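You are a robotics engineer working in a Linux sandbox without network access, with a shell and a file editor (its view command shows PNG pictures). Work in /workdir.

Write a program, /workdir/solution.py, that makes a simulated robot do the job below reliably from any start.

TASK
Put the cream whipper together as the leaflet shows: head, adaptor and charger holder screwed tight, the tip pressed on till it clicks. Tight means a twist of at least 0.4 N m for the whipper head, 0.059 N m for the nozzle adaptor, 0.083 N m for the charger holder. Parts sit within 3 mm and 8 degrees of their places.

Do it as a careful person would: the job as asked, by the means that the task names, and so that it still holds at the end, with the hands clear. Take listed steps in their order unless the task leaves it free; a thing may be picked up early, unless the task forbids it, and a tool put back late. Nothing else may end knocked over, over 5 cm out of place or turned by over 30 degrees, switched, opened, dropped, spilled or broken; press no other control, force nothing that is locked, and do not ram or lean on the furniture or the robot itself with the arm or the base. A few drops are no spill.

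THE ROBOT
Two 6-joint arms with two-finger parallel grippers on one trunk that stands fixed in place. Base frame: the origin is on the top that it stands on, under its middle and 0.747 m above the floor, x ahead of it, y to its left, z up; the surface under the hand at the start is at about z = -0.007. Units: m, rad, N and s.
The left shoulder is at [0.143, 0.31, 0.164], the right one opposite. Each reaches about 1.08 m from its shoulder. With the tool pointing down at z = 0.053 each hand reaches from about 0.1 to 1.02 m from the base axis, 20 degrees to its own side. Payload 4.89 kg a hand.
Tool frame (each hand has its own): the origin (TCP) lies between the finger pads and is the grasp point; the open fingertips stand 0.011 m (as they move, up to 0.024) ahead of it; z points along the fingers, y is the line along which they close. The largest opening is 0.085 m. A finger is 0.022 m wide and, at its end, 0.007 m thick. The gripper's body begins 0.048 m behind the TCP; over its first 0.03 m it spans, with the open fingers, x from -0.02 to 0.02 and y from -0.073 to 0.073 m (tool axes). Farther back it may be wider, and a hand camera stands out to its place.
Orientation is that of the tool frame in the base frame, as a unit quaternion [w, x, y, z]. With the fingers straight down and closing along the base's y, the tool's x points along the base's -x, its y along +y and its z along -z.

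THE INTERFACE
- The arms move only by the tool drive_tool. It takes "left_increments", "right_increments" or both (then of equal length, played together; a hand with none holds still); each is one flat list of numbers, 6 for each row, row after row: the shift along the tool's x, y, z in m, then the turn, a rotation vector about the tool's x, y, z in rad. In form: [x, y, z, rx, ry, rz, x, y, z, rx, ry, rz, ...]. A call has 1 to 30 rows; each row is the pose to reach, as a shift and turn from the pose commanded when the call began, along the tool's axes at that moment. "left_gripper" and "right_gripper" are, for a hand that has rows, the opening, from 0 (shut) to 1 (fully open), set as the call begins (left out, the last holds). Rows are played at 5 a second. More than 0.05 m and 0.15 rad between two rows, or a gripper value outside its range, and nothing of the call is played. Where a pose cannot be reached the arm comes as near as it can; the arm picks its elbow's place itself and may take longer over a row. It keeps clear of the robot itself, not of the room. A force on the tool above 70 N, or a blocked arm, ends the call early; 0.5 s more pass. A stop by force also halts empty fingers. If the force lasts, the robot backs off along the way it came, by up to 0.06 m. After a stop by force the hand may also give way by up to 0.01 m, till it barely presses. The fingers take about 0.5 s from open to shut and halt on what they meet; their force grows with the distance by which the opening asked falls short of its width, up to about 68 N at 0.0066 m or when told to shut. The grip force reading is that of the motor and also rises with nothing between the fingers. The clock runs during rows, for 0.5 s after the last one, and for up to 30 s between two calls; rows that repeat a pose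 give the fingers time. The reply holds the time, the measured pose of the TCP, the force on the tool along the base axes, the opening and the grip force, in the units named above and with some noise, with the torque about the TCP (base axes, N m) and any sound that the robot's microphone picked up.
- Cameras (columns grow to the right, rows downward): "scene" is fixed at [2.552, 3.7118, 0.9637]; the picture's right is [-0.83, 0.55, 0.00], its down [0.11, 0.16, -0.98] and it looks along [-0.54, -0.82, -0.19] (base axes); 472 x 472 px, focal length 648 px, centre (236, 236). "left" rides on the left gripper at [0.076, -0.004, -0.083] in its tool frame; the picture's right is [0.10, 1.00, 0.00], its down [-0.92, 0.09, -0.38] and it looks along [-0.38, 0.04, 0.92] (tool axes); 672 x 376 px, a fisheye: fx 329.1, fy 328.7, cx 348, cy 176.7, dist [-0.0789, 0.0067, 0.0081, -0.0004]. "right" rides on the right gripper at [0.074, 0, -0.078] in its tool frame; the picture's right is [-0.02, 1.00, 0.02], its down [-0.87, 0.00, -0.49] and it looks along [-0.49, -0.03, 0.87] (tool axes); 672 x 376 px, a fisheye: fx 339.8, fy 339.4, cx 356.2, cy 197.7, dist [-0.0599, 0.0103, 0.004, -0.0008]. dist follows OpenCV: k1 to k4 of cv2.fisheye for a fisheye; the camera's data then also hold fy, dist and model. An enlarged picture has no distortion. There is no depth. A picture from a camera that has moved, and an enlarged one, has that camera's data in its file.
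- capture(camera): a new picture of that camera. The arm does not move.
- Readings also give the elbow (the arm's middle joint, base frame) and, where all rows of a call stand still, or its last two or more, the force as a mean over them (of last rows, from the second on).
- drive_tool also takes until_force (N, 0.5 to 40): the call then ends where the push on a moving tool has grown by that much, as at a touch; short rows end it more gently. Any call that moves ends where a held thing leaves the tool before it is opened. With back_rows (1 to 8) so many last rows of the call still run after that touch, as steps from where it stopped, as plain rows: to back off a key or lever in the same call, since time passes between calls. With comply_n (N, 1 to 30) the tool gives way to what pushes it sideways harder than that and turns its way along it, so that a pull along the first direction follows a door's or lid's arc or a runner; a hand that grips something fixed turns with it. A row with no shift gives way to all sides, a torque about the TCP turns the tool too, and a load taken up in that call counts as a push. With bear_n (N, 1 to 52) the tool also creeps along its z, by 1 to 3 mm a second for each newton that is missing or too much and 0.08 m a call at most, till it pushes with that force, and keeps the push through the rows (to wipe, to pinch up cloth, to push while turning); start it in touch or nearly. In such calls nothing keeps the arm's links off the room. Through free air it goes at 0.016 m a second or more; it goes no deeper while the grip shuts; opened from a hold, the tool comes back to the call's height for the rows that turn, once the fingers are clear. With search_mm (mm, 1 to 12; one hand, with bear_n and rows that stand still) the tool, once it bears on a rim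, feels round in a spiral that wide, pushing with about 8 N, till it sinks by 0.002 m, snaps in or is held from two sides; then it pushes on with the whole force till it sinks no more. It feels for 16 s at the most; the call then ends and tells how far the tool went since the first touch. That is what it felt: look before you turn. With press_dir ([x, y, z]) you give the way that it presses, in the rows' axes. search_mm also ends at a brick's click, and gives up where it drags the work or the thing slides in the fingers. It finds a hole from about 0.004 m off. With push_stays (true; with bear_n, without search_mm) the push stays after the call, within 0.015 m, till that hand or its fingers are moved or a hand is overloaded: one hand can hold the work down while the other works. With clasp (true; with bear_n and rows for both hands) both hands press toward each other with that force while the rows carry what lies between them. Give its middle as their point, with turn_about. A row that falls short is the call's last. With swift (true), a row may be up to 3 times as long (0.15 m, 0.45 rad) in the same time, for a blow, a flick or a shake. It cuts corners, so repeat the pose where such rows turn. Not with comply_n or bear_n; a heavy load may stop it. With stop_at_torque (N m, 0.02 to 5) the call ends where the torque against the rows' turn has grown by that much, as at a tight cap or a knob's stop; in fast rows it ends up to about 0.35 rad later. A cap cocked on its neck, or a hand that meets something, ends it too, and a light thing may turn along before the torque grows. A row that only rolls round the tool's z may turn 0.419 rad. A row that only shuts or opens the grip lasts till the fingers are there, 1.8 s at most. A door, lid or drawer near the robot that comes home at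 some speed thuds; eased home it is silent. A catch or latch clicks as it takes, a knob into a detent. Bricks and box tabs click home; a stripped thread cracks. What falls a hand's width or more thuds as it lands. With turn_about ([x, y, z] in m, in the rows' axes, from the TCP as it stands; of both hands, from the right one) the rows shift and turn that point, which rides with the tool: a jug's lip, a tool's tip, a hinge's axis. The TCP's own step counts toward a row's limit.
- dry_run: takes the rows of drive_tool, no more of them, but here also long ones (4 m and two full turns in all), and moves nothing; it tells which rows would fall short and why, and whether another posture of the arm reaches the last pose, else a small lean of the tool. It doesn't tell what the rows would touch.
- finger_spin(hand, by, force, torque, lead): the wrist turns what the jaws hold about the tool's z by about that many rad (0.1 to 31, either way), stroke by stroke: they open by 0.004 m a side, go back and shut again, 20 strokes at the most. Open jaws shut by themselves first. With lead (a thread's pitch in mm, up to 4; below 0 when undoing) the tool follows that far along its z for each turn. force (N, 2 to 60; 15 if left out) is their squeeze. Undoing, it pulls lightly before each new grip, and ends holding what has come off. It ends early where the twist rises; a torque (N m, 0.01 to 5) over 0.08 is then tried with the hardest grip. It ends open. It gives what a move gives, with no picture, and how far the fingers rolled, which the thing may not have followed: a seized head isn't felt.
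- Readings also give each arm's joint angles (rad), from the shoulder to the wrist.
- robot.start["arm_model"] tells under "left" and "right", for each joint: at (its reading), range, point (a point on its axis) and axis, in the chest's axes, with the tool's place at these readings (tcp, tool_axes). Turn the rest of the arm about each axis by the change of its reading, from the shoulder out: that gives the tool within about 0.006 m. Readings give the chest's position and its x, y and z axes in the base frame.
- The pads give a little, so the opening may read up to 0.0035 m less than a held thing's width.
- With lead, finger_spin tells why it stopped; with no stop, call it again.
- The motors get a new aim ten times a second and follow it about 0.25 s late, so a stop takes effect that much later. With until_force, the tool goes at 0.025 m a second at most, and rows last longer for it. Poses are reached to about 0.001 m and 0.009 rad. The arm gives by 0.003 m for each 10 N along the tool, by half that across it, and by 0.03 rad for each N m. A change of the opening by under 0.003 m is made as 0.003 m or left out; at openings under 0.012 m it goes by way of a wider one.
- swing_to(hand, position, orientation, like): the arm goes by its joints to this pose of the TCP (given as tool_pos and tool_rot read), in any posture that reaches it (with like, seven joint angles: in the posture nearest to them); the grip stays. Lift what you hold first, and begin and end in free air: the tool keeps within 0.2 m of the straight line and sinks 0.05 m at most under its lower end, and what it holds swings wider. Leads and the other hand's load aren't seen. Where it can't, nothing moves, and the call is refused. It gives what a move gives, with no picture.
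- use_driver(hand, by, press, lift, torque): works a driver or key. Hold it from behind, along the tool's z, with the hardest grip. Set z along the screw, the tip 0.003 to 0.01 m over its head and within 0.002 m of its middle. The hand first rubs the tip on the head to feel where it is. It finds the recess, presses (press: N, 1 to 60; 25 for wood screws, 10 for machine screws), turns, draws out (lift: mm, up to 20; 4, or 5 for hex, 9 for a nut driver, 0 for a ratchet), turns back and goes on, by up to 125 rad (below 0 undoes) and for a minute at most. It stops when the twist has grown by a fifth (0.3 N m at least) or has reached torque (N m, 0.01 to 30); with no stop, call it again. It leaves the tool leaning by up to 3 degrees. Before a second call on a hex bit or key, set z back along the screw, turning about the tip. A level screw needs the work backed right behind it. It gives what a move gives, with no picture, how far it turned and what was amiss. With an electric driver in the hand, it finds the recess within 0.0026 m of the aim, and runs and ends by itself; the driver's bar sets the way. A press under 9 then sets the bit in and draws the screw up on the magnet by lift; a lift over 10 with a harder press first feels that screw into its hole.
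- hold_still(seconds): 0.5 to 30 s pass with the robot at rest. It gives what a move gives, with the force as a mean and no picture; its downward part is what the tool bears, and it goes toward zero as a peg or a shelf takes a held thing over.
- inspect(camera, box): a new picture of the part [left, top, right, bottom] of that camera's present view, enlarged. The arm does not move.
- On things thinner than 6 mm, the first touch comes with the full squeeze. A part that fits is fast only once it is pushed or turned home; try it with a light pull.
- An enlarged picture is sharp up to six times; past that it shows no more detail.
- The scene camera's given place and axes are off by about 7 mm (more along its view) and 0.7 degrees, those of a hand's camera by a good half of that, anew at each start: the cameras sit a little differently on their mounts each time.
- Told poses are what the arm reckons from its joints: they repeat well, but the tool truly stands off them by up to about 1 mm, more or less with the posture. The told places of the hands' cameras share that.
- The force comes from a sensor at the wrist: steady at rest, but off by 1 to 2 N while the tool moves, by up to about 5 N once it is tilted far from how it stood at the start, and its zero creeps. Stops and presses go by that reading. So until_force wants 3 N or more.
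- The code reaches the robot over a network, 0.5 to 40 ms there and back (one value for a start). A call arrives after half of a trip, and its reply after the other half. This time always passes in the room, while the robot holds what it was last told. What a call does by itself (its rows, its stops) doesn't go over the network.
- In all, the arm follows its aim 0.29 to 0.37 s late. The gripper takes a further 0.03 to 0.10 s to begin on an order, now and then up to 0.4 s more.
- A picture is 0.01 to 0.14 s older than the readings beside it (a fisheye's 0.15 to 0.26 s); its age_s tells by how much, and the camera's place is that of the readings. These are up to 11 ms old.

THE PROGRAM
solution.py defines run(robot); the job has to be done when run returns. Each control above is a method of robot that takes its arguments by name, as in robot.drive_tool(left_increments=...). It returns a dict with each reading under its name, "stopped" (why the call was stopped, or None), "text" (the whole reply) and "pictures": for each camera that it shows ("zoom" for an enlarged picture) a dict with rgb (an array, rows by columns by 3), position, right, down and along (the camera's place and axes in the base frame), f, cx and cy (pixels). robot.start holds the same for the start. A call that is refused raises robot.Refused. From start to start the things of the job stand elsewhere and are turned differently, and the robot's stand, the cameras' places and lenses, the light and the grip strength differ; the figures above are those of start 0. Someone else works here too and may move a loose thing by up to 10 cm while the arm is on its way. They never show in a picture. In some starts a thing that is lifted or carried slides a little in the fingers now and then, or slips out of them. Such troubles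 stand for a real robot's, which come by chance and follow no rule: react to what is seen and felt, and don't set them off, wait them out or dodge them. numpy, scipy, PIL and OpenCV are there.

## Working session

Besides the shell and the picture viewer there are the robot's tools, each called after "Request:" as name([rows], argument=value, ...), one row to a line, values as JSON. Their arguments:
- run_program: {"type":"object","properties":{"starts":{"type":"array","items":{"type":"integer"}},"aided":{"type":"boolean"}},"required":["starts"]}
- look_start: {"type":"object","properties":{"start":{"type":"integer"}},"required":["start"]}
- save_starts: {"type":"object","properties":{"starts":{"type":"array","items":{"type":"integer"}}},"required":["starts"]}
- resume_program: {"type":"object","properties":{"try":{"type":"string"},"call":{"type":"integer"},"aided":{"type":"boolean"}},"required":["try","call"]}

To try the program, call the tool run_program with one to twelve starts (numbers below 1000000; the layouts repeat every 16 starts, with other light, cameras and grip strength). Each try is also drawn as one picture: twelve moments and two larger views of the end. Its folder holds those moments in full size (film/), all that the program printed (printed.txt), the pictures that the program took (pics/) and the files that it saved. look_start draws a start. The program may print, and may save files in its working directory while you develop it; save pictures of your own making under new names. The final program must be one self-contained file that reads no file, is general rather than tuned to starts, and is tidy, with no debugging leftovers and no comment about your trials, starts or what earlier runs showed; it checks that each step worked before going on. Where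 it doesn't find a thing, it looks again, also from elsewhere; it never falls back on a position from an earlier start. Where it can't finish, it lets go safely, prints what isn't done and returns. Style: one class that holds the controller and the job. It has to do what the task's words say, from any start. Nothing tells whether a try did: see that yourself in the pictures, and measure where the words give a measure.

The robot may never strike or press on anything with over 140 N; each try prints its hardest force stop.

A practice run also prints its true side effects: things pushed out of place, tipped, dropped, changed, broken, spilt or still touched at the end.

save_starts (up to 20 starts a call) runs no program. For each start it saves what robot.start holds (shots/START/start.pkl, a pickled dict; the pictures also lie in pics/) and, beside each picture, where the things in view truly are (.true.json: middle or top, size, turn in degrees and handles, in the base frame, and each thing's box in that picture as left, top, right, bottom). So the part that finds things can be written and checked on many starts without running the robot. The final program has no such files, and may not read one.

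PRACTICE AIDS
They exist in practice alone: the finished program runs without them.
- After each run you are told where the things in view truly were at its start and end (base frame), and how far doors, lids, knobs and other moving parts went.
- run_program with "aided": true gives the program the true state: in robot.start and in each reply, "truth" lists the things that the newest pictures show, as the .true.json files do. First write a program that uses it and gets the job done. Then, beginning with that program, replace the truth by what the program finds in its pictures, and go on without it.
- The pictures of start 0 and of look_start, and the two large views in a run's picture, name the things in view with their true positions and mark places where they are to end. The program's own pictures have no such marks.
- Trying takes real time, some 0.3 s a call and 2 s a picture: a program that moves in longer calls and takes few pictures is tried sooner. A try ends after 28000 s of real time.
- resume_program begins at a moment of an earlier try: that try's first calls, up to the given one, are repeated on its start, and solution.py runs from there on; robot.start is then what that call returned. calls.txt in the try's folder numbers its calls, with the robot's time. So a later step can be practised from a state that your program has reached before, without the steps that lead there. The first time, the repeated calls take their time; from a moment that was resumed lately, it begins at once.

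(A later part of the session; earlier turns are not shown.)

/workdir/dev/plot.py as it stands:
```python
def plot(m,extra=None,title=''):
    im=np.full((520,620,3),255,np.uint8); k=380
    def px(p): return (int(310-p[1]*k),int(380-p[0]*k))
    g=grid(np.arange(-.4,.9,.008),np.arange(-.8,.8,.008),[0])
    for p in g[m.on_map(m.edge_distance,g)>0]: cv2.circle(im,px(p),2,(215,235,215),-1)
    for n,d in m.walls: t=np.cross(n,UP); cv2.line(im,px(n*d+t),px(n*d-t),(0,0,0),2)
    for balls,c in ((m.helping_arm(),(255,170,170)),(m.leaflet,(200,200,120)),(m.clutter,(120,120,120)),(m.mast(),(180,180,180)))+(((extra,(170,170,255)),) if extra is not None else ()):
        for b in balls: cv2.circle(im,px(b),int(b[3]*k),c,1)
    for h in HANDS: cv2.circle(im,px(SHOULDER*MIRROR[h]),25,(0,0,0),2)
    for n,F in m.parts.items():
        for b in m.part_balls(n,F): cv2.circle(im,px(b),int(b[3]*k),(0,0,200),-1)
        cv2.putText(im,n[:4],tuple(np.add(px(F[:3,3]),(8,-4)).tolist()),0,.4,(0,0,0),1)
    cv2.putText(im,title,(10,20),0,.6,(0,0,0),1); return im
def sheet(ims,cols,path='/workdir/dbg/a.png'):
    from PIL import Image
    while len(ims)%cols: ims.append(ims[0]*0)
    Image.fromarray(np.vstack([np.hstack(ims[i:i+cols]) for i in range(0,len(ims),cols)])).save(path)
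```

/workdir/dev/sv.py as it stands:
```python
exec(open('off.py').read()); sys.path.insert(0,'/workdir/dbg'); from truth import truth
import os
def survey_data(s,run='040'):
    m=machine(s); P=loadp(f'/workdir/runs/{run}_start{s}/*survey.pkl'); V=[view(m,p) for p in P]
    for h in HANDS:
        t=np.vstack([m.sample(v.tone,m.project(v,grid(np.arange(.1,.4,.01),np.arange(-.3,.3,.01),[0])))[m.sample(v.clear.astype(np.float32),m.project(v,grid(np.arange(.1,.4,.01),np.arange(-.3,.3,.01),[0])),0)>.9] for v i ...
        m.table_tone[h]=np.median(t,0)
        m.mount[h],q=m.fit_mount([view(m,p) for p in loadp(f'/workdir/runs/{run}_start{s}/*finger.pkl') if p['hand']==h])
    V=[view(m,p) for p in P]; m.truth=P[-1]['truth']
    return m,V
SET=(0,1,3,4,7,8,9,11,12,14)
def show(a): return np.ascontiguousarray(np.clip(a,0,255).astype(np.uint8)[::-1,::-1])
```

```bash
cd /workdir && cat src/45_act.py
```

```text
    # ------------------------------------------------------------------ taking and putting down

    def grasp(self, hand, name, carried=False):
        """Shuts the jaws on a part and checks that it is between them."""
        self.set_jaws(hand, 0)
        tool, width, wanted = self.tool(hand), self.width(hand), 2 * self.radius(name)
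        if not (0.008 if name == "gasket" else wanted - 5 * MM) < width < wanted + 3 * MM:
            self.set_jaws(hand, max(width, wanted) + JAW_PLAY)
            self.forget(name)
            raise RuntimeError(f"the {name} is not between the fingers")
        frame = np.linalg.inv(tool) @ (self.gripped(name, tool) if name == "gasket" else self.parts[name])
        if carried:
            frame = pose(frame[:3, 3] * [1, 0, 1], frame[:3, 2] * [1, 0, 1], frame[:3, 0])
        self.held[hand] = SimpleNamespace(name=name, frame=frame, width=width, pick=tool, carried=carried)

    def release(self, hand):
        """Opens the jaws and lifts them clear of the part."""
        name, frame = self.held[hand].name, self.tool(hand) @ self.held[hand].frame
        self.set_jaws(hand, 2 * self.radius(name) + JAW_PLAY)
        self.held[hand] = None
        self.note(name, frame)
        if not self.withdraw(hand, UP * self.hover(name)):
            self.withdraw(hand, -0.04 * self.tool(hand)[:3, 2])

    def measure_grip(self, hand):
        """Sees how a carried part sits in the fingers; gives how far its foot is from where it was thought to be."""
        grip = self.held[hand]
        view = self.zoom_on(hand, grip.name, self.tool(hand) @ grip.frame)
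        if abs(self.width(hand) - grip.width) > 4 * MM:
            raise RuntimeError(f"the {grip.name} has left the fingers")
        before, pivot = view.tool @ grip.frame, view.tool @ motion(UP * 0.015)
        spread = np.array([MM, 0.4 * MM, MM, 0.01, 0.05, 0.03 if grip.name == "head" else 0.01, 0])
        squash = self.width(hand) / 2 / self.radius("gasket") if grip.name == "gasket" else 1.0
        frame, quality, _ = self.fit_part([view], grip.name, before, pivot, spread, squash)
        starts = [pivot @ motion(turn=(0, angle, 0)) @ np.linalg.inv(pivot) @ before for angle in (0, -0.4, 0.4)]
        slid = max((self.fit_part([view], grip.name, start, pivot, spread * [3, 1, 3, 1, 3, 1, 0], squash)
                    for start in starts), key=lambda fit: fit[1])
        if slid[1] > 1.15 * quality:
            frame, quality, _ = slid
        if quality < LEAST_FIT[grip.name]:
            raise RuntimeError(f"the {grip.name} can't be made out in the fingers")
        grip.frame = np.linalg.inv(view.tool) @ frame
        return np.linalg.norm((frame - before)[:3, 3])

    def take(self, hand, name, pick):
        width, grip = 2 * self.radius(name), np.linalg.inv(self.parts[name]) @ pick
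        self.park(OTHER[hand])
        self.set_jaws(hand, width + 2 * JAW_PLAY)
        self.go(hand, shifted(pick, UP * self.hover(name)))
        self.sight(hand, name)
        pick = self.parts[name] @ grip
        self.set_jaws(hand, width + JAW_PLAY)
        self.align(hand, shifted(pick, UP * (self.hover(name) - 0.012)), 0.7 * MM)
        self.lower(hand, (self.tool(hand) - pick)[2, 3], 0.025, until_force=6)
        if (self.tool(hand) - pick)[2, 3] > 3 * MM:
            self.forget(name)
            raise RuntimeError(f"the fingers met something above the {name}")
        self.grasp(hand, name, carried=True)
        self.lower(hand, -self.hover(name))
        self.measure_grip(hand)

    def put_down(self, hand, frame):
        """Puts the carried part down on the table in a given frame."""
        grip = self.held[hand]
        self.go(hand, shifted(frame, UP * 0.03) @ np.linalg.inv(grip.frame))
        self.measure_grip(hand)
        self.align(hand, shifted(frame, UP * 0.008) @ np.linalg.inv(grip.frame), 2 * MM)
        self.touch(hand, 0.012, 0.008)
        self.release(hand)
        self.forget(grip.name)

    def relocate(self, name, spots=None):
        """Moves a part to one of the spots, or to where it is easier to take, and finds it there."""
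        if spots is None:
            spots = self.handy_spots(name)
        move = self.choose_move(name, spots, [hand for hand in HANDS if not self.held[hand]])
        if not move and self.steadied():
            self.let_go()
            move = self.choose_move(name, spots, HANDS)
        if not move:
            raise RuntimeError(f"no hand can take the {name}")
        hand, pick, place = move
        frame = place @ np.linalg.inv(pick) @ self.parts[name]
        self.take(hand, name, pick)
        self.put_down(hand, frame)
        self.locate(name)

    def locate(self, name):
        if name not in self.parts and not self.search(name):
            self.let_go()
            raise RuntimeError(f"the {name} is nowhere to be seen")

    # ------------------------------------------------------------------ steadying the bottle

    def steadied(self):
        return self.helper is not None and self.held[self.helper] is not None and not self.held[self.helper].carried

    def helping_arm(self):
        """Balls that fill the helping arm while it steadies the bottle."""
        if self.hold is None:
            return np.zeros((0, 4))
        return self.arm_balls(self.helper, self.hold, 2 * self.radius("bottle"))

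    def top_part(self):
        return "head" if "head" in self.fitted else "bottle"

    def arrange(self):
        """Sees to it that the bottle stands where one hand can steady it and the other can work on it."""
        def in_place():
            frame = self.parts["bottle"]
            return self.site is not None and frame[2, 2] > 0.99 and np.linalg.norm(frame[:3, 3] - self.site) < 0.008

        self.locate("bottle")
        for _ in range(4):
            if self.steadied() or in_place():
                return
            self.hold = self.site = None
            found = self.choose_site()
            if len(self.fitted) > 1 and not found:
                break
            if not in_place():
                self.relocate("bottle", self.site[None] if found else None)
        raise RuntimeError("the bottle can't be steadied")

    def steady(self):
        if self.steadied():
            return
        hand = self.helper
        self.park(self.worker)
        self.set_jaws(hand, OPEN)
        hold = self.skeleton(hand, self.hold)[0][0]
        self.go(hand, self.before_hold(hand, self.hold))
        hold = shifted(hold, (self.parts["bottle"][:3, 3] - self.site) * [1, 1, 0])
        self.sight(hand, self.top_part())
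        self.align(hand, hold @ motion(-UP * (STAND_OFF - 0.005)), MM)
        try:
            self.align(hand, hold, MM)
            self.grasp(hand, "bottle")
        except RuntimeError:
            self.set_jaws(hand, OPEN)
            self.withdraw(hand, -hold[:3, 2] * STAND_OFF)
            raise

    def let_go(self):
        if self.steadied():
            self.park(self.worker)
            self.set_jaws(self.helper, OPEN)
            self.held[self.helper] = None
            self.withdraw(self.helper, -self.tool(self.helper)[:3, 2] * STAND_OFF)

    # ------------------------------------------------------------------ fitting the parts

    def foot_above(self, hand, stage):
        grip = self.held[hand]
        return (self.tool(hand) @ grip.frame)[2, 3] - self.seat(grip.name, stage)[2]

    def set_on(self, name):
        """Carries the part in the working hand to its seat and lowers it as far as it goes."""
        hand, grip = self.worker, self.held[self.worker]
        for _ in range(4):
            score, place = self.choose_place(hand, name, grip.frame, self.joints(hand), self.helping_arm())
            if score == -np.inf:
                raise RuntimeError(f"the {name} can't be set on in this grip")
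            self.go(hand, shifted(place, self.seat(name, 0) - self.seat(name, 1) + UP * 0.02), low=True)
            if self.measure_grip(hand) < 2 * MM:
                break
        frame = pose(self.seat(name, 0) + UP * 0.005, UP, (self.tool(hand) @ grip.frame)[:3, 0])
        self.align(hand, frame @ np.linalg.inv(grip.frame))
        self.touch(hand, self.foot_above(hand, 2) + 2 * MM)
        if self.foot_above(hand, 1) > {"gasket": 4, "adaptor": 8, "holder": 8}.get(name, 2) * MM:
            self.press(hand, 20 if name == "piston" else 10, search_mm=3)
        if abs(self.width(hand) - grip.width) > 4 * MM or self.foot_above(hand, 0) > (2 * MM if name == "gasket" else -MM):
            raise RuntimeError(f"the {name} did not go on")
        grip.carried = False
        self.note(name, self.tool(hand) @ grip.frame)

    def summit(self, name):
        """The way from a part's foot to the middle of its top; of the head, to the top of its valve port."""
        if name == "head":
            return self.parts[name][:3, 0] * PORTS["valve port"] * MM * self.scale + UP * self.length("valve port")
        return UP * self.length(name)

    def come_over(self, name, offset, opening, closed, turning=False):
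        """Brings the working hand, pointing down, over a part on the whipper.

        Gives how far it has to go down for the fingertips to be at an offset from the part's foot.
        """
        hand, frame = self.worker, self.parts[name]
        foot = np.r_[self.seat(name, 1)[:2], frame[2, 3]]
        frames = pose(foot + offset + UP * self.fingertip(closed), -UP, heading(np.radians(np.arange(0, 360, 5))))
        q = self.solve(hand, frames)
        room = self.clearance(hand, q, self.obstacles(hand, [name, "bottle", "gasket"]), opening, closed)
        if name == "head" and turning:
            room[np.abs(frames[:, :3, 1] @ frame[:3, 1]) > 0.65] = -1
        ease = self.roll_left(hand, q) if turning else -np.abs(q - self.joints(hand))[:, 5]
        best = np.argmax(100 * np.minimum(room, 0.006) + 0.1 * np.nan_to_num(ease))
        if room[best] < -MM:
            raise RuntimeError(f"there is no room above the {name}")
        drop = (self.summit(name) - offset)[2] + self.radius(name) * np.hypot(*frame[:2, 2]) + 0.008
        self.set_jaws(hand, opening)
        self.go(hand, shifted(frames[best], UP * (drop + 0.014)), low=True)
        self.align(hand, shifted(frames[best], UP * drop), 0.35 * MM if turning else 0.7 * MM)
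        return (self.tool(hand) - frames[best])[2, 3]

    def reach_round(self, name):
        """Puts the open fingers round a part on the whipper from above, with the wrist wound back."""
        hand, width = self.worker, 2 * self.radius(name)
        if self.held[hand]:
            self.release(hand)
        self.parts[name][2, 3] = min(self.parts[name][2, 3], self.seat(name, 1)[2])
        height = (GRIPS[name][0] + 1) * MM * self.scale
        drop = self.come_over(name, UP * height, width + JAW_PLAY, width, turning=True)
        if self.lower(hand, drop, 0.025, until_force=6)["stopped"]:
            self.forget(name)
            raise RuntimeError(f"the fingers met something above the {name}")

    def wind_down(self, name):
        """Screws a part down in long strokes until the twist rises."""
        hand = self.worker
        for _ in range(16):
            if not self.held[hand] or self.roll_left(hand, self.joints(hand)) < 0.5:
                self.reach_round(name)
                self.grasp(hand, name)
            angle = min(self.roll_left(hand, self.joints(hand)), 2.99)
            if self.turn(hand, self.seat(name, 1), angle, 0.39 * MM * self.scale * angle, stop_at_torque=0.3)["stopped"]:
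                break
        self.reach_round(name)

    def settle(self, name):
        """Rests a loose sleeve on the rim of its port and lets go, so that it finds the thread by itself."""
        hand = self.worker
        self.reach_round(name)
        centred = self.tool(hand)
        for side in (1, -1, 1, -1):
            self.grasp(hand, name)
            loose = not self.lower(hand, -0.008, 0.012, until_force=6)["stopped"]
            if loose:
                self.align(hand, centred @ motion((side * 2.4 * MM, 0, -0.008)))
                self.touch(hand, 0.009, 0.006)
            self.set_jaws(hand, 2 * self.radius(name) + JAW_PLAY)
            self.held[hand] = None
            self.align(hand, centred)
            if not loose:
                break

    def spin_down(self, name):
        """Spins a light part down between the fingers until the twist rises."""
        hand = self.worker
        (self.settle if name == "holder" else self.reach_round)(name)
        self.grasp(hand, name)
        force, torque = (25, 0.25) if name == "holder" else (15, 0.1)
        for _ in range(3):
            reply = self.call("finger_spin", hand=hand, by=30, force=force, torque=torque, lead=2.0 * self.scale)
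            if "stopped" in reply["text"]:
                break
        self.note(name, self.tool(hand) @ self.held[hand].frame)
        self.held[hand] = None
        if self.roll_left(hand, self.joints(hand)) < 0.7:
            self.roll(hand, -1.2)

    def work_free(self, name):
        """Works a part past a stiff spot with short, firm twists, easing off after each, until it turns lightly."""
        hand, opening = self.worker, 2 * self.radius(name) + JAW_PLAY / 2
        self.reach_round(name)
        unloaded, stroke, light = self.twist(hand), 0.15, 0.0
        for _ in range(STROKES):
            if self.roll_left(hand, self.joints(hand)) < 0.5:
                self.set_jaws(hand, opening)
                self.roll(hand, -2.8)
            if self.roll(hand, stroke, opening=0)["stopped"] or light > 1.2:
                break
            twist = self.twist(hand) - unloaded
            light = light + stroke if twist < 0.2 else 0.0
            if not light:
                self.drive(hand, [(0, 0, 0, 0, 0, 0.01), (0, 0, 0, 0, 0, 0.06 * (twist < 0.52) - stroke)], opening)
                stroke = np.clip(stroke + 0.05 * (0.8 - twist), 0.12, 0.3)
        self.set_jaws(hand, opening)

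    def tighten(self, name):
        """Twists the part between the fingers a little at a time, well past tight; gives the twist that it took."""
        hand, twists = self.worker, [0.0]
        self.rest()
        unloaded = self.twist(hand)
        self.grasp(hand, name)
        for _ in range(25):
            self.drive(hand, [(0, 0, 0, 0, 0, 0.02)] * 3)
            twists.append(self.twist(hand) - unloaded)
            if min(twists[-2:]) > max(2 * TWISTS[name], TWISTS[name] + 0.1):
                break
        self.release(hand)
        return sorted(twists)[-2]

    def feel_top(self, name, forces=()):
        """Finds a part's height with the fingertips on its top, after pushing it with each of the forces."""
        hand = self.worker
        opening = 0.03 * self.scale if name == "gasket" else 0.0
        self.come_over(name, self.summit(name), opening, opening)
        to_foot = self.fingertip(opening) - TIP_GIVE * (1 + max(forces, default=0) / 50) + self.summit(name)[2]
        touched = self.touch(hand, self.tool(hand)[2, 3] - to_foot - self.seat(name, 2)[2] + 5 * MM)
        for force in forces:
            if touched and not (name == "tip" and self.clicked):
                self.press(hand, force, rows=20 if force > 50 else 8)
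        foot = np.r_[self.seat(name, 2)[:2], self.tool(hand)[2, 3] - to_foot]
        self.withdraw(hand, UP * 0.04)
        self.note(name, pose(foot, UP, self.parts[name][:3, 0]))
        if not touched:
            self.forget(name)
            raise RuntimeError(f"the {name} is not on its seat")

    def is_home(self, name):
        return self.parts[name][2, 3] - self.seat(name, 2)[2] < 2.6 * MM

    def screw(self, name):
        """Screws a part down as far as it goes and finds out how far that is."""
        (self.wind_down if name == "head" else self.spin_down)(name)
        twist = self.tighten(name)
        if name == "head":
            self.measure(name)
            self.note("bottle", shifted(self.parts["bottle"], (self.parts[name][:3, 3] - self.seat(name, 2)) * [1, 1, 0]))
        self.feel_top(name)
        if twist < 1.2 * TWISTS[name]:
            raise RuntimeError(f"the {name} is not tight")

    def fasten(self, name):
        """Screws or pushes a part home and checks that it got there."""
        hand = self.worker
        if name in TWISTS:
            self.screw(name)
            if name == "holder" and not self.is_home(name):
                self.work_free(name)
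                self.screw(name)
        else:
            if self.held[hand]:
                self.release(hand)
            self.feel_top(name, PUSHES[name])
        if not self.is_home(name):
            raise RuntimeError(f"the {name} is not home")
        self.fitted[name] = np.linalg.inv(self.parts["bottle"]) @ self.parts[name]
```

```bash
cd /workdir && cat src/50_job.py; cat dev/full.py; cat dev/off.py; cat dev/pr.sh dev/fr.sh dev/ed.py
```

```text
    # ------------------------------------------------------------------ the job

    def calibrate(self, hand):
        """Learns how a camera sits on its hand and how it shows the table; gives its views all round."""
        self.set_jaws(hand, OPEN)
        pads = [self.zoom(hand, placed(self.tool(hand), (0, y, -0.005)), 0.028) for y in (-0.046, 0.046)]
        self.mount[hand], _ = self.fit_mount(pads)
        self.table_tone.pop(hand, None)
        views = self.look_round(hand, LOOKOUT * MIRROR[hand])
        tones = []
        for view in views:
            pixels = self.project(view, grid(np.arange(0.1, 0.4, 0.01), np.arange(-0.3, 0.3, 0.01), [self.table]))
            tones.append(self.sample(view.tone, pixels)[self.sample(view.clear.astype(np.float32), pixels, 0) > 0.9])
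        self.table_tone[hand] = np.median(np.vstack(tones), 0)
        for view in views:
            self.balance(view)
        return views

    def feel_table(self, views):
        """Finds the table's height with the fingertips, at a bare spot."""
        spots, room = self.free_spots(self.surroundings())
        room = np.minimum(room, self.on_map(ndimage.distance_transform_edt(self.bare_map(views) > 0.5) * CELL, spots))
        spots = spots[np.argsort(0.1 * np.linalg.norm(spots - (0.35, 0, 0), axis=1) - np.minimum(room, 0.06))[:20]]
        for spot, hand in itertools.product(spots, HANDS):
            q = self.solve(hand, pose(spot + UP * 0.045, -UP, heading(np.arange(12) * np.pi / 6)))
            free = self.clearance(hand, q, np.vstack([self.surroundings(), self.standing_by(OTHER[hand])]), 0.0) > 0.02
            if free.any():
                self.park(OTHER[hand])
                self.set_jaws(hand, 0)
                self.go(hand, min(q[free], key=lambda posture: np.abs(posture - self.joints(hand)).max()))
                touched = self.touch(hand, 0.04)
                height = self.tool(hand)[2, 3] - self.fingertip(0.0) + TIP_GIVE
                self.withdraw(hand, UP * 0.05)
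                if touched:
                    self.table = height
                    return
        raise RuntimeError("the table was not felt")

    def survey(self):
        """Finds the room's fixed things and all the parts."""
        for hand in HANDS:
            self.withdraw(hand, UP * max(LOOKOUT[2] - 0.01 - self.tool(hand)[2, 3], 0))
        for hand in sorted(HANDS, key=lambda hand: -self.tool(hand)[1, 3] * MIRROR[hand][1]):
            self.go(hand, pose(LOOKOUT * MIRROR[hand], -UP, (-1, 0, 0)))
        views = [view for hand in HANDS for view in self.calibrate(hand)]
        self.find_table(views)
        self.find_wall(views, self.find_leaflet(views))
        self.rule_out(views, self.leaflet)
        self.parts = {}
        self.clutter = np.vstack([self.part_balls("bottle", pose(point)) for point in self.sightings("bottle", views)[:2]])
        self.feel_table(views)
        for name in ("gasket", "piston", "adaptor", "charger", "bottle", "holder", "tip", "head"):
            if name == "bottle":
                self.clutter = self.clutter[:0]
            if self.find(name, views) or self.search(name):
                self.rule_out(views, self.part_balls(name, self.parts[name]))
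            elif name in ("gasket", "bottle"):
                raise RuntimeError(f"the {name} is nowhere to be seen")
        self.find_clutter(views)

    def bring(self, name):
        """Takes a part to its seat, by way of another place or attitude if it can't be taken as it lies."""
        for _ in range(4):
            pick = self.choose_pick(self.worker, name, self.helping_arm())
            if pick is not None:
                self.steady()
                self.measure(self.top_part())
                self.take(self.worker, name, pick)
                return self.set_on(name)
            self.relocate(name)
        raise RuntimeError(f"no grip takes the {name} to its seat")

    def add(self, name):
        self.clicked = False
        self.arrange()
        self.locate(name)
        if not self.on_seat(name):
            self.bring(name)
        elif not self.steadied():
            self.steady()
            self.measure(self.top_part())
        self.fasten(name)

    def recover(self):
        """After a mishap, puts back what is still carried and lifts the working hands clear."""
        self.rest()
        for hand, grip in self.held.items():
            if hand == self.helper and self.steadied():
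                continue
            if grip and abs(self.width(hand) - grip.width) > 4 * MM:
                self.held[hand] = None
                self.note(grip.name, self.tool(hand) @ grip.frame)
                self.forget(grip.name)
            elif grip and grip.carried:
                self.lower(hand, -0.07)
                self.go(hand, shifted(grip.pick, UP * 0.04))
                self.touch(hand, 0.04, 0.02)
                self.release(hand)
                self.forget(grip.name)
            elif grip:
                self.release(hand)
            if self.clearance(hand, self.joints(hand), self.surroundings())[0] < 0.03 and self.tool(hand)[2, 3] < 0.3:
                self.withdraw(hand, UP * 0.06)

    def start_afresh(self, name):
        """After repeated setbacks, doubts where a part was seen and thinks again about how to hold the bottle."""
        self.let_go()
        self.locate("bottle")
        if name in self.parts and not self.on_seat(name):
            self.forget(name)
            del self.last_seen[name]
        self.locate(name)
        self.choose_site()

    def persist(self, step, *arguments):
        """Tries a step until it has worked, each time a little differently; tells whether it did."""
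        for attempt in range(ATTEMPTS):
            self.variety = min(0.06 * attempt, 0.5)
            try:
                if attempt:
                    self.recover()
                if attempt % 4 == 3 and arguments:
                    self.start_afresh(*arguments)
                step(*arguments)
                return True
            except Exception as error:
                self.report(error)
        return False

    @staticmethod
    def report(error):
        print(f"Setback: {error}")

    def clear_away(self):
        self.recover()
        self.let_go()
        for hand in HANDS:
            self.park(hand)

    def assemble(self):
        if self.persist(self.survey):
            all(self.persist(self.add, name) for name in PARTS[1:])
        self.persist(self.clear_away)
        missing = [name for name in PARTS if name not in self.fitted]
        print(f"Not done: {', '.join(missing)} not fitted." if missing else "The whipper is put together.")


def run(robot):
    WhipperAssembler(robot).assemble()


import pickle, time, traceback, re
np.set_printoptions(precision=4, suppress=True, linewidth=200)
def mm(v): return '(' + ' '.join('%.1f' % (x * 1e3) for x in np.ravel(v)) + ')'
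class Dev(WhipperAssembler):
    n = 0; calls = 0; SAVE = True; LIMIT = 5000
    def __init__(s, robot):
        s.truth = {}; s.fresh = set(); s.t0 = time.time(); s.tag = ''; s.heed(robot.start); super().__init__(robot)
    def heed(s, r):
        if r.get('truth'):
            s.fresh = {t['name'].split()[-1] for t in r['truth']}
            for t in r['truth']: s.truth[t['name'].split()[-1]] = t
    def log(s, *a):
        with open('log.txt', 'a') as f: print('#%d' % s.calls, *a, file=f)
    def call(s, control, **k):
        r = super().call(control, **k); s.heed(r); s.calls += 1
        if time.time() - s.t0 > s.LIMIT: print('TIME OUT'); raise SystemExit
        extra = [re.sub(r'; the commanded pose.*', '', l) for l in r['text'].split('\n') if not l.startswith(('left_', 'right_', 'time_s', 'chest', 'head pan', 'left joints', 'right joints')) and 'of its own' not in l and l]
        opts = {a: (round(b, 3) if isinstance(b, float) else b) for a, b in k.items() if 'increments' not in a and a not in ('press_dir', 'turn_about', 'hand') and not ('gripper' in a and b > 0)}
        h = k.get('hand') or ('left' if 'left_increments' in k else 'right' if 'right_increments' in k else None)
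        g = s.reading
        if h and (extra or opts): s.log('   .', h[0].upper(), opts, extra, mm(g[h + '_tool_pos']), 'F', g[h + '_force'], 'M', g[h + '_ft_torque'], 'w', g[h + '_grip_width'])
        if control in ('capture', 'inspect') and s.SAVE:
            h = k['camera']; p = r['pictures']['zoom' if control == 'inspect' else h]
            who = [f.name for f in traceback.extract_stack() if f.name in ('calibrate', 'search', 'examine', 'sight', 'measure', 'measure_grip')]
            p = dict(p, rgb=cv2.imencode('.jpg', p['rgb'][..., :3], [cv2.IMWRITE_JPEG_QUALITY, 97])[1], hand=h, state={k: v for k, v in g.items() if k not in ('pictures', 'text', 'truth')}, truth=dict(s.truth), me=s.state(small=True), calls=s.calls)
            pickle.dump(p, open(f'p{s.calls:04d}_{who[-1] if who else "x"}_{s.tag}.pkl', 'wb'))
        return r
    KEYS = ('parts', 'last_seen', 'fitted', 'scale', 'table', 'walls', 'mount', 'table_tone', 'held', 'worker', 'helper', 'hold', 'site', 'truth', 'calls', 'leaflet', 'clutter', 'edge_distance')
    def state(s, small=False):
        d = {k: getattr(s, k) for k in s.KEYS[:-3 if small else None]}
        if not small: d['edge_distance'] = d['edge_distance'].astype(np.float16); d['reading0'] = {k: v for k, v in s.reading.items() if k not in ('pictures', 'text', 'truth')}
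        return d
    def report(s, e):
        tb = traceback.extract_tb(e.__traceback__)
        s.log('!! SETBACK', repr(e), '<'.join(f.name for f in tb[::-1] if 'super()' not in (f.line or '')))
        pickle.dump(s.state(), open(f'state{s.calls}.pkl', 'wb'))
        if not isinstance(e, RuntimeError): traceback.print_exc(); s.bug = True
    bug = False
    def recover(s):
        if s.bug: raise SystemExit
        super().recover()
    def off(s, n, F=None):
        if n not in s.fresh or (F is None and n not in s.parts): return ''
        t = s.truth[n]; F = s.parts[n] if F is None else F; c = np.array(t['centre'], float); a = np.radians(t['yaw'])
        if n == 'head' and t['tilt'] < 10:
            c = np.r_[c[:2], t['foot_top_z'][0]] - heading(a + np.pi / 2) * (t['size'][1] - t['size'][0]) / 2
            return 'ERR %s yaw %.0f tilt %d' % (mm(F[:3, 3] - c), (np.degrees(np.arctan2(F[1, 0], F[0, 0]) - a) + 180) % 360 - 180, t['tilt'])
        return 'ERR %s tilt %.0f/%d' % (mm(s.middle(n, F) - c), np.degrees(np.arccos(np.clip(F[2, 2], -1, 1))), t['tilt'])
    def fit_part(s, views, name, *a, **k):
        r = super().fit_part(views, name, *a, **k); s.qs.append(round(float(r[1]), 2)); return r
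    qs = []
    def examine(s, n, p, *a):
        s.tag = n; s.qs = []; r = super().examine(n, p, *a); s.log('examine', n, mm(p), r > 0, s.qs, s.off(n), 'scale %.3f' % s.scale if n == 'gasket' else ''); return r
    def sight(s, h, n):
        s.tag = n; s.qs = []; b = s.parts[n]
        try: super().sight(h, n)
        finally: s.log('sight', h, n, s.qs, mm((s.parts[n] - b)[:3, 3]) if n in s.parts else '', s.off(n))
    def measure(s, n):
        s.tag = n; s.qs = []; b = s.parts[n]
        try: super().measure(n)
        finally: s.log('measure', n, s.qs, mm((s.parts[n] - b)[:3, 3]) if n in s.parts else '', s.off(n))
    def measure_grip(s, h):
        g = s.held[h]; s.tag = g.name; s.qs = []; b = g.frame
        try: return super().measure_grip(h)
        finally: s.log('grip', g.name, s.qs, mm((g.frame - b)[:3, 3]), '%.1fdeg' % np.degrees(np.linalg.norm(step_between(b, g.frame)[3:])), s.off(g.name, s.tool(h) @ g.frame))
    def feel_table(s, v):
        super().feel_table(v); t = s.truth.get('bottle'); s.log('table', mm(s.table), t and (t['foot_top_z'], 'scale %.3f' % (t['size'][2] / .122)))
    def choose_site(s):
        t = time.time(); r = super().choose_site(); s.log('SITE', r, s.helper, r and (mm(s.site), mm(s.parts['bottle'][:3, 3]), s.hold.round(2)), '%.0fs' % (time.time() - t)); return r
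    def take(s, h, n, pick):
        s.log('TAKE', h, n, 'lean %.0f' % (np.degrees(np.arccos(-pick[2, 2].clip(-1, 1))) * np.sign(pick[2, 0] + 1e-6)), 'to axis %.0f' % np.degrees(np.arccos(np.clip(-pick[:3, 2] @ s.parts[n][:3, 2], -1, 1)))); super().take(h, n, pick)
    def relocate(s, n, spots=None):
        s.log('RELOCATE', n); super().relocate(n, spots)
    def foot_above(s, h, stage):
        r = super().foot_above(h, stage)
        if stage < 2: s.log('foot', s.held[h].name, mm((s.tool(h) @ s.held[h].frame)[:3, 3] - s.seat(s.held[h].name, 1)))
        return r
    def twist(s, h): r = super().twist(h); s.tw.append(r); return r
    tw = []
    def tighten(s, n):
        s.tw = []; r = super().tighten(n); s.log('TWIST', n, '%.2f' % r, s.tw); return r
    def work_free(s, n):
        s.tw = []; log = s.log; s.log = lambda *a: None
        try: super().work_free(n)
        finally: s.log = log; s.log('WORKED', len(s.tw), 'grip', s.reading[s.helper + '_finger_force'], s.tw[:14], s.tw[-14:])
    def fasten(s, n):
        try: super().fasten(n)
        finally:
            if 'truth' in s.robot.start and 'bottle' in s.parts: s.tag = n; s.zoom(s.helper, s.parts['bottle'][:3, 3] + UP * .165 * s.scale, .06)
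            if n in s.parts: s.log('HOME', n, mm(s.parts[n][2, 3] - s.seat(n, 2)[2]), s.off(n))
    def persist(s, step, *a):
        r = super().persist(step, *a); s.log('=====', step.__name__, *a, r, 'sim %.0fs real %.0fs' % (s.reading['time_s'], time.time() - s.t0))
        pickle.dump(s.state(), open(f'state{s.calls}.pkl', 'wb')); return r
def run(robot):
    try: Dev(robot).assemble()
    except SystemExit: pass
"""offline harness"""
import glob,pickle,time,sys
exec(''.join(open(f).read() for f in sorted(glob.glob('/workdir/src/[0-9]*.py'))))
from mont import mont
np.set_printoptions(precision=4,suppress=True,linewidth=170)
def loadp(pat): return [pickle.load(open(f,'rb')) for f in sorted(glob.glob(pat))]
def machine(start):
    return WhipperAssembler(SimpleNamespace(start=pickle.load(open(f'/workdir/shots/{start}/start.pkl','rb'))))
def view(m,p):
    m.reading.update(p['state']); return m.make_view(p['hand'],p)
def draw(m,v,pts,im=None,col=(255,0,255)):
    im=np.ascontiguousarray(v.lens['rgb'][...,:3]).copy() if im is None else im
    for u in m.project(v,pts):
        if np.all(abs(u)<3000): cv2.circle(im,tuple(int(x) for x in np.round(u*8)),10,col,-1,cv2.LINE_AA,3)
    return im
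def drawpart(m,v,name,F,im=None,col=(255,0,255),s=None):
    return draw(m,v,m.outline(m.solids(name),v,F@np.diag([MM*(s or m.scale)]*3+[1]))[0],im,col)
def loadj(pat):
    P=loadp(pat if pat.startswith('/') else '/workdir/runs/'+pat)
    for p in P:
        if p['rgb'].ndim<3: p['rgb']=cv2.imdecode(p['rgb'],1)
    return P
def revive(run,p):
    """the machine as it was when picture p was taken"""
    import re
    m=machine(0); fs=sorted(glob.glob(f'/workdir/runs/{run}/state*.pkl'),key=lambda f:int(re.findall(r'state(\d+)',f)[0]))
    if fs: d=pickle.load(open(fs[0],'rb')); d['edge_distance']=d['edge_distance'].astype(float); m.__dict__.update(d)
    m.__dict__.update(p['me']); m.reading.update(p['state'])
    for h in HANDS:
        for f in sorted(glob.glob(f'/workdir/runs/{run}/p*calibrate*.pkl')):
            c=pickle.load(open(f,'rb'))
            if c['hand']==h and 'dist' in c:
                r=dict(m.reading); m.reading.update(c['state']); m.told_mount[h]=np.linalg.inv(m.tool(h))@pose(c['position'],c['along'],c['right']); m.lens[h]={k:c[k] for k in ('f','fy','cx','cy','dist')}; m.reading=r; break
    return m
def restore(run,call):
    """the machine at a saved state"""
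    p=loadp(f'/workdir/runs/{run}/p0006*')[0] if glob.glob(f'/workdir/runs/{run}/p0006*') else loadp(sorted(glob.glob(f'/workdir/runs/{run}/p0*'))[0])[0]
    m=revive(run,p); d=pickle.load(open(f'/workdir/runs/{run}/state{call}.pkl','rb')); d['edge_distance']=d['edge_distance'].astype(float)
    m.reading.update(d.pop('reading0')); m.__dict__.update(d); return m
#!/bin/bash
# pr.sh RUN [from to [width]]
cat /workdir/runs/$1/log.txt | sed "s/'stops so far: [^']*'\(, \)\?//; s/'hardest press of base[^']*'\(, \)\?//" | sed 's/; the commanded pose[^]]*//; s/drive_tool //; s/stopped in row/STOP/; s/_gripper/_g/; s/\([0-9]\.[0-9]\{4\}\)[0-9]*/\1/g; s/the force on the tool changed by as much as was asked/force/; s/the torque grew by the amount asked/torque/; s/ (left hand)//; s/ (right hand)//; s/, /,/g; s/np.float64//; s/stopped: the twist at the wrist rose to the torque asked for/TWISTSTOP/; s/RuntimeError//; s/ hand out of reach,approached as far as the arm can//' | grep -v "{} \[\]\|_g': 0.0} \[\]\|until_force': 6} \[\]" | awk -v a=${2:-0} -v b=${3:-99999} '{n=substr($1,2)+0} n>=a&&n<=b' | cut -c1-${4:-200}
#!/bin/bash
# fr.sh RUN CALL files : build with the program's state of that run at (or just before) that call; files define exp(s)
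cd /workdir/dev; python3 - "$1" "$2" <<'P' > /tmp/state.py
import sys,glob,re,pickle,base64,zlib
from types import SimpleNamespace
run,call=sys.argv[1],int(sys.argv[2])
S=sorted((int(re.findall(r'state(\d+)',f)[0]),f) for f in glob.glob(f'/workdir/runs/{run}/state*.pkl')); S=[x for x in S if x[0]<=call]
d=pickle.load(open(S[-1][1],'rb'))
P=sorted((int(re.findall(r'/p(\d+)_',f)[0]),f) for f in glob.glob(f'/workdir/runs/{run}/p0*.pkl')); P=[x for x in P if S[-1][0]<x[0]<=call]
if P: d.update(pickle.load(open(P[-1][1],'rb'))['me'])
d['calls']=call
print("STATE=%r"%base64.b64encode(zlib.compress(pickle.dumps(d))).decode())
print('''
def run(robot):
    import base64, zlib
    Dev.SAVE = False; s = Dev(robot); n = s.calls; Dev.SAVE = True; t = s.truth
    s.__dict__.update(pickle.loads(zlib.decompress(base64.b64decode(STATE)))); s.calls += n; s.truth.update(t); s.edge_distance = s.edge_distance.astype(float)
    try: exp(s)
    except SystemExit: pass
''')
P
shift; shift; ./f.sh /tmp/state.py "$@"
def sub(path, old, new, count=1):
    s=open(path).read(); assert old in s, (path, old[:70]); open(path,'w').write(s.replace(old,new,count))
def redef(path, name, text):
    """replace a method (with its decorator) by text"""
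    import re
    s=open(path).read(); m=re.search(r'(    @staticmethod\n)?    def '+name+r'\(.*?(?=\n    (def |@|# ---)|\n\ndef |\Z)',s,re.S); assert m,name
    open(path,'w').write(s[:m.start()]+(text.strip('\n')+'\n' if text.strip() else '')+s[m.end()+(0 if text.strip() else 1):])
H,R,V,F,A,C,J=('/workdir/src/'+n+'.py' for n in ('00_head','10_robot','20_vision','30_find','40_handle','45_act','50_job'))
```

```bash
cd /workdir && python3 -m pyflakes solution.py; ls runs | grep ^067; for d in runs/067_start*; do [ -d $d ] && echo $d $(ls $d | grep state | sort -V | tr '\n' ' '); done; cat dev/t10.py | head -60
```

```text
067_start100
067_start101
067_start102
067_start103
067_start104
067_start105
067_start107
067_start108
067_start110
067_start96
067_start98
067_start99
runs/067_start100 state206.pkl state250.pkl state358.pkl state392.pkl state470.pkl state504.pkl state583.pkl state607.pkl state647.pkl state654.pkl
runs/067_start101 state103.pkl state205.pkl state303.pkl state338.pkl state393.pkl state427.pkl state524.pkl state585.pkl state595.pkl
runs/067_start102 state104.pkl state178.pkl state267.pkl state302.pkl state351.pkl state387.pkl state492.pkl state531.pkl state539.pkl
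runs/067_start103 state104.pkl state133.pkl state135.pkl state137.pkl state139.pkl state141.pkl state143.pkl state145.pkl state147.pkl state149.pkl state151.pkl state152.pkl
runs/067_start104 state102.pkl state160.pkl state228.pkl state246.pkl state378.pkl state409.pkl state443.pkl state475.pkl state513.pkl state601.pkl state639.pkl state711.pkl state739.pkl state773.pkl state781.pkl
runs/067_start105 state104.pkl state135.pkl state137.pkl state142.pkl state145.pkl state148.pkl state151.pkl state153.pkl state155.pkl state157.pkl state159.pkl state162.pkl
runs/067_start107 state105.pkl state135.pkl state182.pkl state204.pkl state217.pkl state219.pkl state221.pkl state223.pkl state225.pkl state227.pkl state229.pkl state231.pkl
runs/067_start108 state105.pkl state151.pkl state186.pkl state221.pkl state255.pkl state284.pkl state370.pkl state463.pkl state497.pkl state546.pkl state587.pkl state656.pkl state1038.pkl state1073.pkl state1086.pkl state1088.pkl state1090.pkl state1092.pkl state1093.pkl state1094.pkl state1095.pkl state1096.pkl state1097.pkl state1100.pkl
runs/067_start110 state103.pkl state171.pkl state202.pkl state221.pkl state346.pkl state381.pkl state393.pkl state431.pkl state445.pkl state462.pkl state478.pkl state481.pkl state484.pkl state613.pkl state722.pkl state830.pkl state837.pkl
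runs/067_start96 state104.pkl state131.pkl state133.pkl state135.pkl state137.pkl state139.pkl state141.pkl state143.pkl state145.pkl state147.pkl state149.pkl state150.pkl
runs/067_start98 state103.pkl state176.pkl state181.pkl state205.pkl state335.pkl state372.pkl state426.pkl state461.pkl
runs/067_start99 state103.pkl state158.pkl state225.pkl state330.pkl state371.pkl state405.pkl state443.pkl state484.pkl state518.pkl state555.pkl state632.pkl state668.pkl state700.pkl state704.pkl state707.pkl state710.pkl state713.pkl state716.pkl state719.pkl state722.pkl state725.pkl state728.pkl state735.pkl
exec(open('sv.py').read()); exec(open('devmix.py').read()); exec(open('plot.py').read())
def world(s):
    f=f'/tmp/w{s}.pkl'
    if not os.path.exists(f):
        m,V=survey_data(s); back=m.find_leaflet(V); m.find_table(V,back); m.rule_out(V,m.leaflet)
        m.scale=m.truth['bottle']['size'][2]/.122; m.table=m.truth['bottle']['foot_top_z'][0]
        for n in PARTS: m.parts[n]=Dev.true_frame(m,n); m.rule_out(V,m.part_balls(n,m.parts[n]))
        m.find_clutter(V); pickle.dump({k:getattr(m,k) for k in ('parts','scale','table','walls','leaflet','clutter','edge_distance','mount')},open(f,'wb'))
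    m=machine(s); m.__dict__.update(pickle.load(open(f,'rb'))); return m
if __name__=='__main__':
  ims=[]
  for s in map(int,sys.argv[1:]):
    m=world(s); t=time.time(); r=m.choose_site(); print(s,r,m.helper,m.site,m.parts['bottle'][:2,3],r and m.hold,'%.0fs'%(time.time()-t))
    print('   no grips',{h:[n for n in PARTS if not m.free_grips(h,n,m.surroundings([n]))] for h in HANDS})
    ims.append(plot(m,title=str(s)))
    if not r: continue
    m.note('bottle',pose(m.site)); out=[]
    for n in PARTS[1:]:
        p=m.choose_pick(m.worker,n,m.helping_arm()); out.append(n+(' NONE' if p is None else ' %.0f/%.0f'%(np.degrees(np.arccos(-p[2,2])),np.degrees(np.arccos(-p[:3,2]@m.parts[n][:3,2])))))
    print('   ',' | '.join(out))
  sheet(ims,3)
python3.13: No module named pyflakes
```

```bash
cd /workdir/dev && cat sv.py devmix.py plot.py | head -90; ls ../runs/067_start101 | head -30
```

```text
exec(open('off.py').read()); sys.path.insert(0,'/workdir/dbg'); from truth import truth
import os
def survey_data(s,run='040'):
    m=machine(s); P=loadp(f'/workdir/runs/{run}_start{s}/*survey.pkl'); V=[view(m,p) for p in P]
    for h in HANDS:
        t=np.vstack([m.sample(v.tone,m.project(v,grid(np.arange(.1,.4,.01),np.arange(-.3,.3,.01),[0])))[m.sample(v.clear.astype(np.float32),m.project(v,grid(np.arange(.1,.4,.01),np.arange(-.3,.3,.01),[0])),0)>.9] for v in V if v.hand==h])
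        m.table_tone[h]=np.median(t,0)
        m.mount[h],q=m.fit_mount([view(m,p) for p in loadp(f'/workdir/runs/{run}_start{s}/*finger.pkl') if p['hand']==h])
    V=[view(m,p) for p in P]; m.truth=P[-1]['truth']
    return m,V
SET=(0,1,3,4,7,8,9,11,12,14)
def show(a): return np.ascontiguousarray(np.clip(a,0,255).astype(np.uint8)[::-1,::-1])

import pickle, time
np.set_printoptions(precision=4, suppress=True, linewidth=170)
class Dev(WhipperAssembler):
    n=0; calls=0; verbose=False
    def __init__(s,robot):
        s.truth={}; s.tag=''; s.note(robot.start); super().__init__(robot)
    def note(s,r):
        for t in r.get('truth') or []: s.truth[t['name'].split()[-1]]=t
    def call(s,control,**k):
        r=super().call(control,**k); s.note(r); s.calls+=1
        extra=[l for l in r['text'].split('\n') if not l.startswith(('left_','right_','time_s','chest','head pan','left joints','right joints')) and 'of its own' not in l and l]
        opts={a:b for a,b in k.items() if 'increments' not in a}
        h=k.get('hand') or ('left' if 'left_increments' in k else 'right' if 'right_increments' in k else None)
        if h and (extra or s.verbose or opts): s.show(h,f'  #{s.calls} {control} {opts} {extra}')
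        return r
    def show(s,h,tag=''):
        r=s.reading
        print(tag,h[0].upper(),r[h+'_tool_pos'],'F',r[h+'_force'],'M',r[h+'_ft_torque'],'w',r[h+'_grip_width'],r[h+'_finger_force'],'q6',r[h+'_joint angles'][6])
    def keep(s,h,p,tag):
        p=dict(p,hand=h,tag=tag,tool=s.tool(h),width=s.width(h),state={k:v for k,v in s.reading.items() if k not in('pictures','text','truth')},truth=dict(s.truth))
        pickle.dump(p,open(f'p{s.n:03d}_{tag}.pkl','wb')); s.n+=1; return p
    def true_frame(s,n):
        t=s.truth[n]; c=np.array(t['centre'],float); a=np.radians(t['yaw'])
        if n=='head': return pose(np.r_[c[:2],t['foot_top_z'][0]]-heading(a+np.pi/2)*(t['size'][1]-t['size'][0])/2,UP,heading(a))
        if t['tilt']<30: return pose(np.r_[c[:2],t['foot_top_z'][0]])
        return pose(c-heading(a)*t['size'][2]/2,heading(a),UP)
    def true_world(s):
        s.scale=s.truth['bottle']['size'][2]/.122; s.table=s.truth['bottle']['foot_top_z'][0]
        for n in PROFILES:
            if n in s.truth: s.parts[n]=s.true_frame(n)
        t=s.truth['leaflet']; F=pose(t['centre'],UP,heading(np.radians(t['yaw']))); w,d,h=t['size']
        g=grid(np.linspace(-.5,.5,20),np.linspace(-.5,.5,16)); P=placed(F,np.c_[g[:,0]*w,g[:,1]*d,g[:,1]*h])
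        s.leaflet=np.c_[P,np.full(len(P),.02)]
        if 'board' in s.truth: 
            t=s.truth['board']; w,d,h=t['size']; P=placed(pose(t['centre'],UP,heading(np.radians(t['yaw']))),grid(np.linspace(-1,1,14)*(w/2-.006),np.linspace(-1,1,6)*(d/2-.006),[0])); s.clutter=np.c_[P,np.full(len(P),.009)]
    def say(s,*names):
        for n in names: t=s.truth[n]; print('   TRUE',n,t['centre'],'yaw',t['yaw'],'tilt',t['tilt'],t['foot_top_z'])
def plot(m,extra=None,title=''):
    im=np.full((520,620,3),255,np.uint8); k=380
    def px(p): return (int(310-p[1]*k),int(380-p[0]*k))
    g=grid(np.arange(-.4,.9,.008),np.arange(-.8,.8,.008),[0])
    for p in g[m.on_map(m.edge_distance,g)>0]: cv2.circle(im,px(p),2,(215,235,215),-1)
    for n,d in m.walls: t=np.cross(n,UP); cv2.line(im,px(n*d+t),px(n*d-t),(0,0,0),2)
    for balls,c in ((m.helping_arm(),(255,170,170)),(m.leaflet,(200,200,120)),(m.clutter,(120,120,120)),(m.mast(),(180,180,180)))+(((extra,(170,170,255)),) if extra is not None else ()):
        for b in balls: cv2.circle(im,px(b),int(b[3]*k),c,1)
    for h in HANDS: cv2.circle(im,px(SHOULDER*MIRROR[h]),25,(0,0,0),2)
    for n,F in m.parts.items():
        for b in m.part_balls(n,F): cv2.circle(im,px(b),int(b[3]*k),(0,0,200),-1)
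        cv2.putText(im,n[:4],tuple(np.add(px(F[:3,3]),(8,-4)).tolist()),0,.4,(0,0,0),1)
    cv2.putText(im,title,(10,20),0,.6,(0,0,0),1); return im
def sheet(ims,cols,path='/workdir/dbg/a.png'):
    from PIL import Image
    while len(ims)%cols: ims.append(ims[0]*0)
    Image.fromarray(np.vstack([np.hstack(ims[i:i+cols]) for i in range(0,len(ims),cols)])).save(path)
calls.txt
film
film.png
log.txt
p0006_calibrate_.pkl
p0007_calibrate_.pkl
p0010_calibrate_.pkl
p0013_calibrate_.pkl
p0016_calibrate_.pkl
p0019_calibrate_.pkl
p0022_calibrate_.pkl
p0024_calibrate_.pkl
p0025_calibrate_.pkl
p0028_calibrate_.pkl
p0031_calibrate_.pkl
p0034_calibrate_.pkl
p0037_calibrate_.pkl
p0040_calibrate_.pkl
p0049_examine_gasket.pkl
p0053_examine_gasket.pkl
p0056_examine_piston.pkl
p0060_examine_piston.pkl
p0063_examine_adaptor.pkl
p0067_examine_adaptor.pkl
p0070_examine_charger.pkl
p0074_examine_charger.pkl
p0077_examine_bottle.pkl
p0081_examine_bottle.pkl
p0084_examine_holder.pkl
p0088_examine_holder.pkl
```

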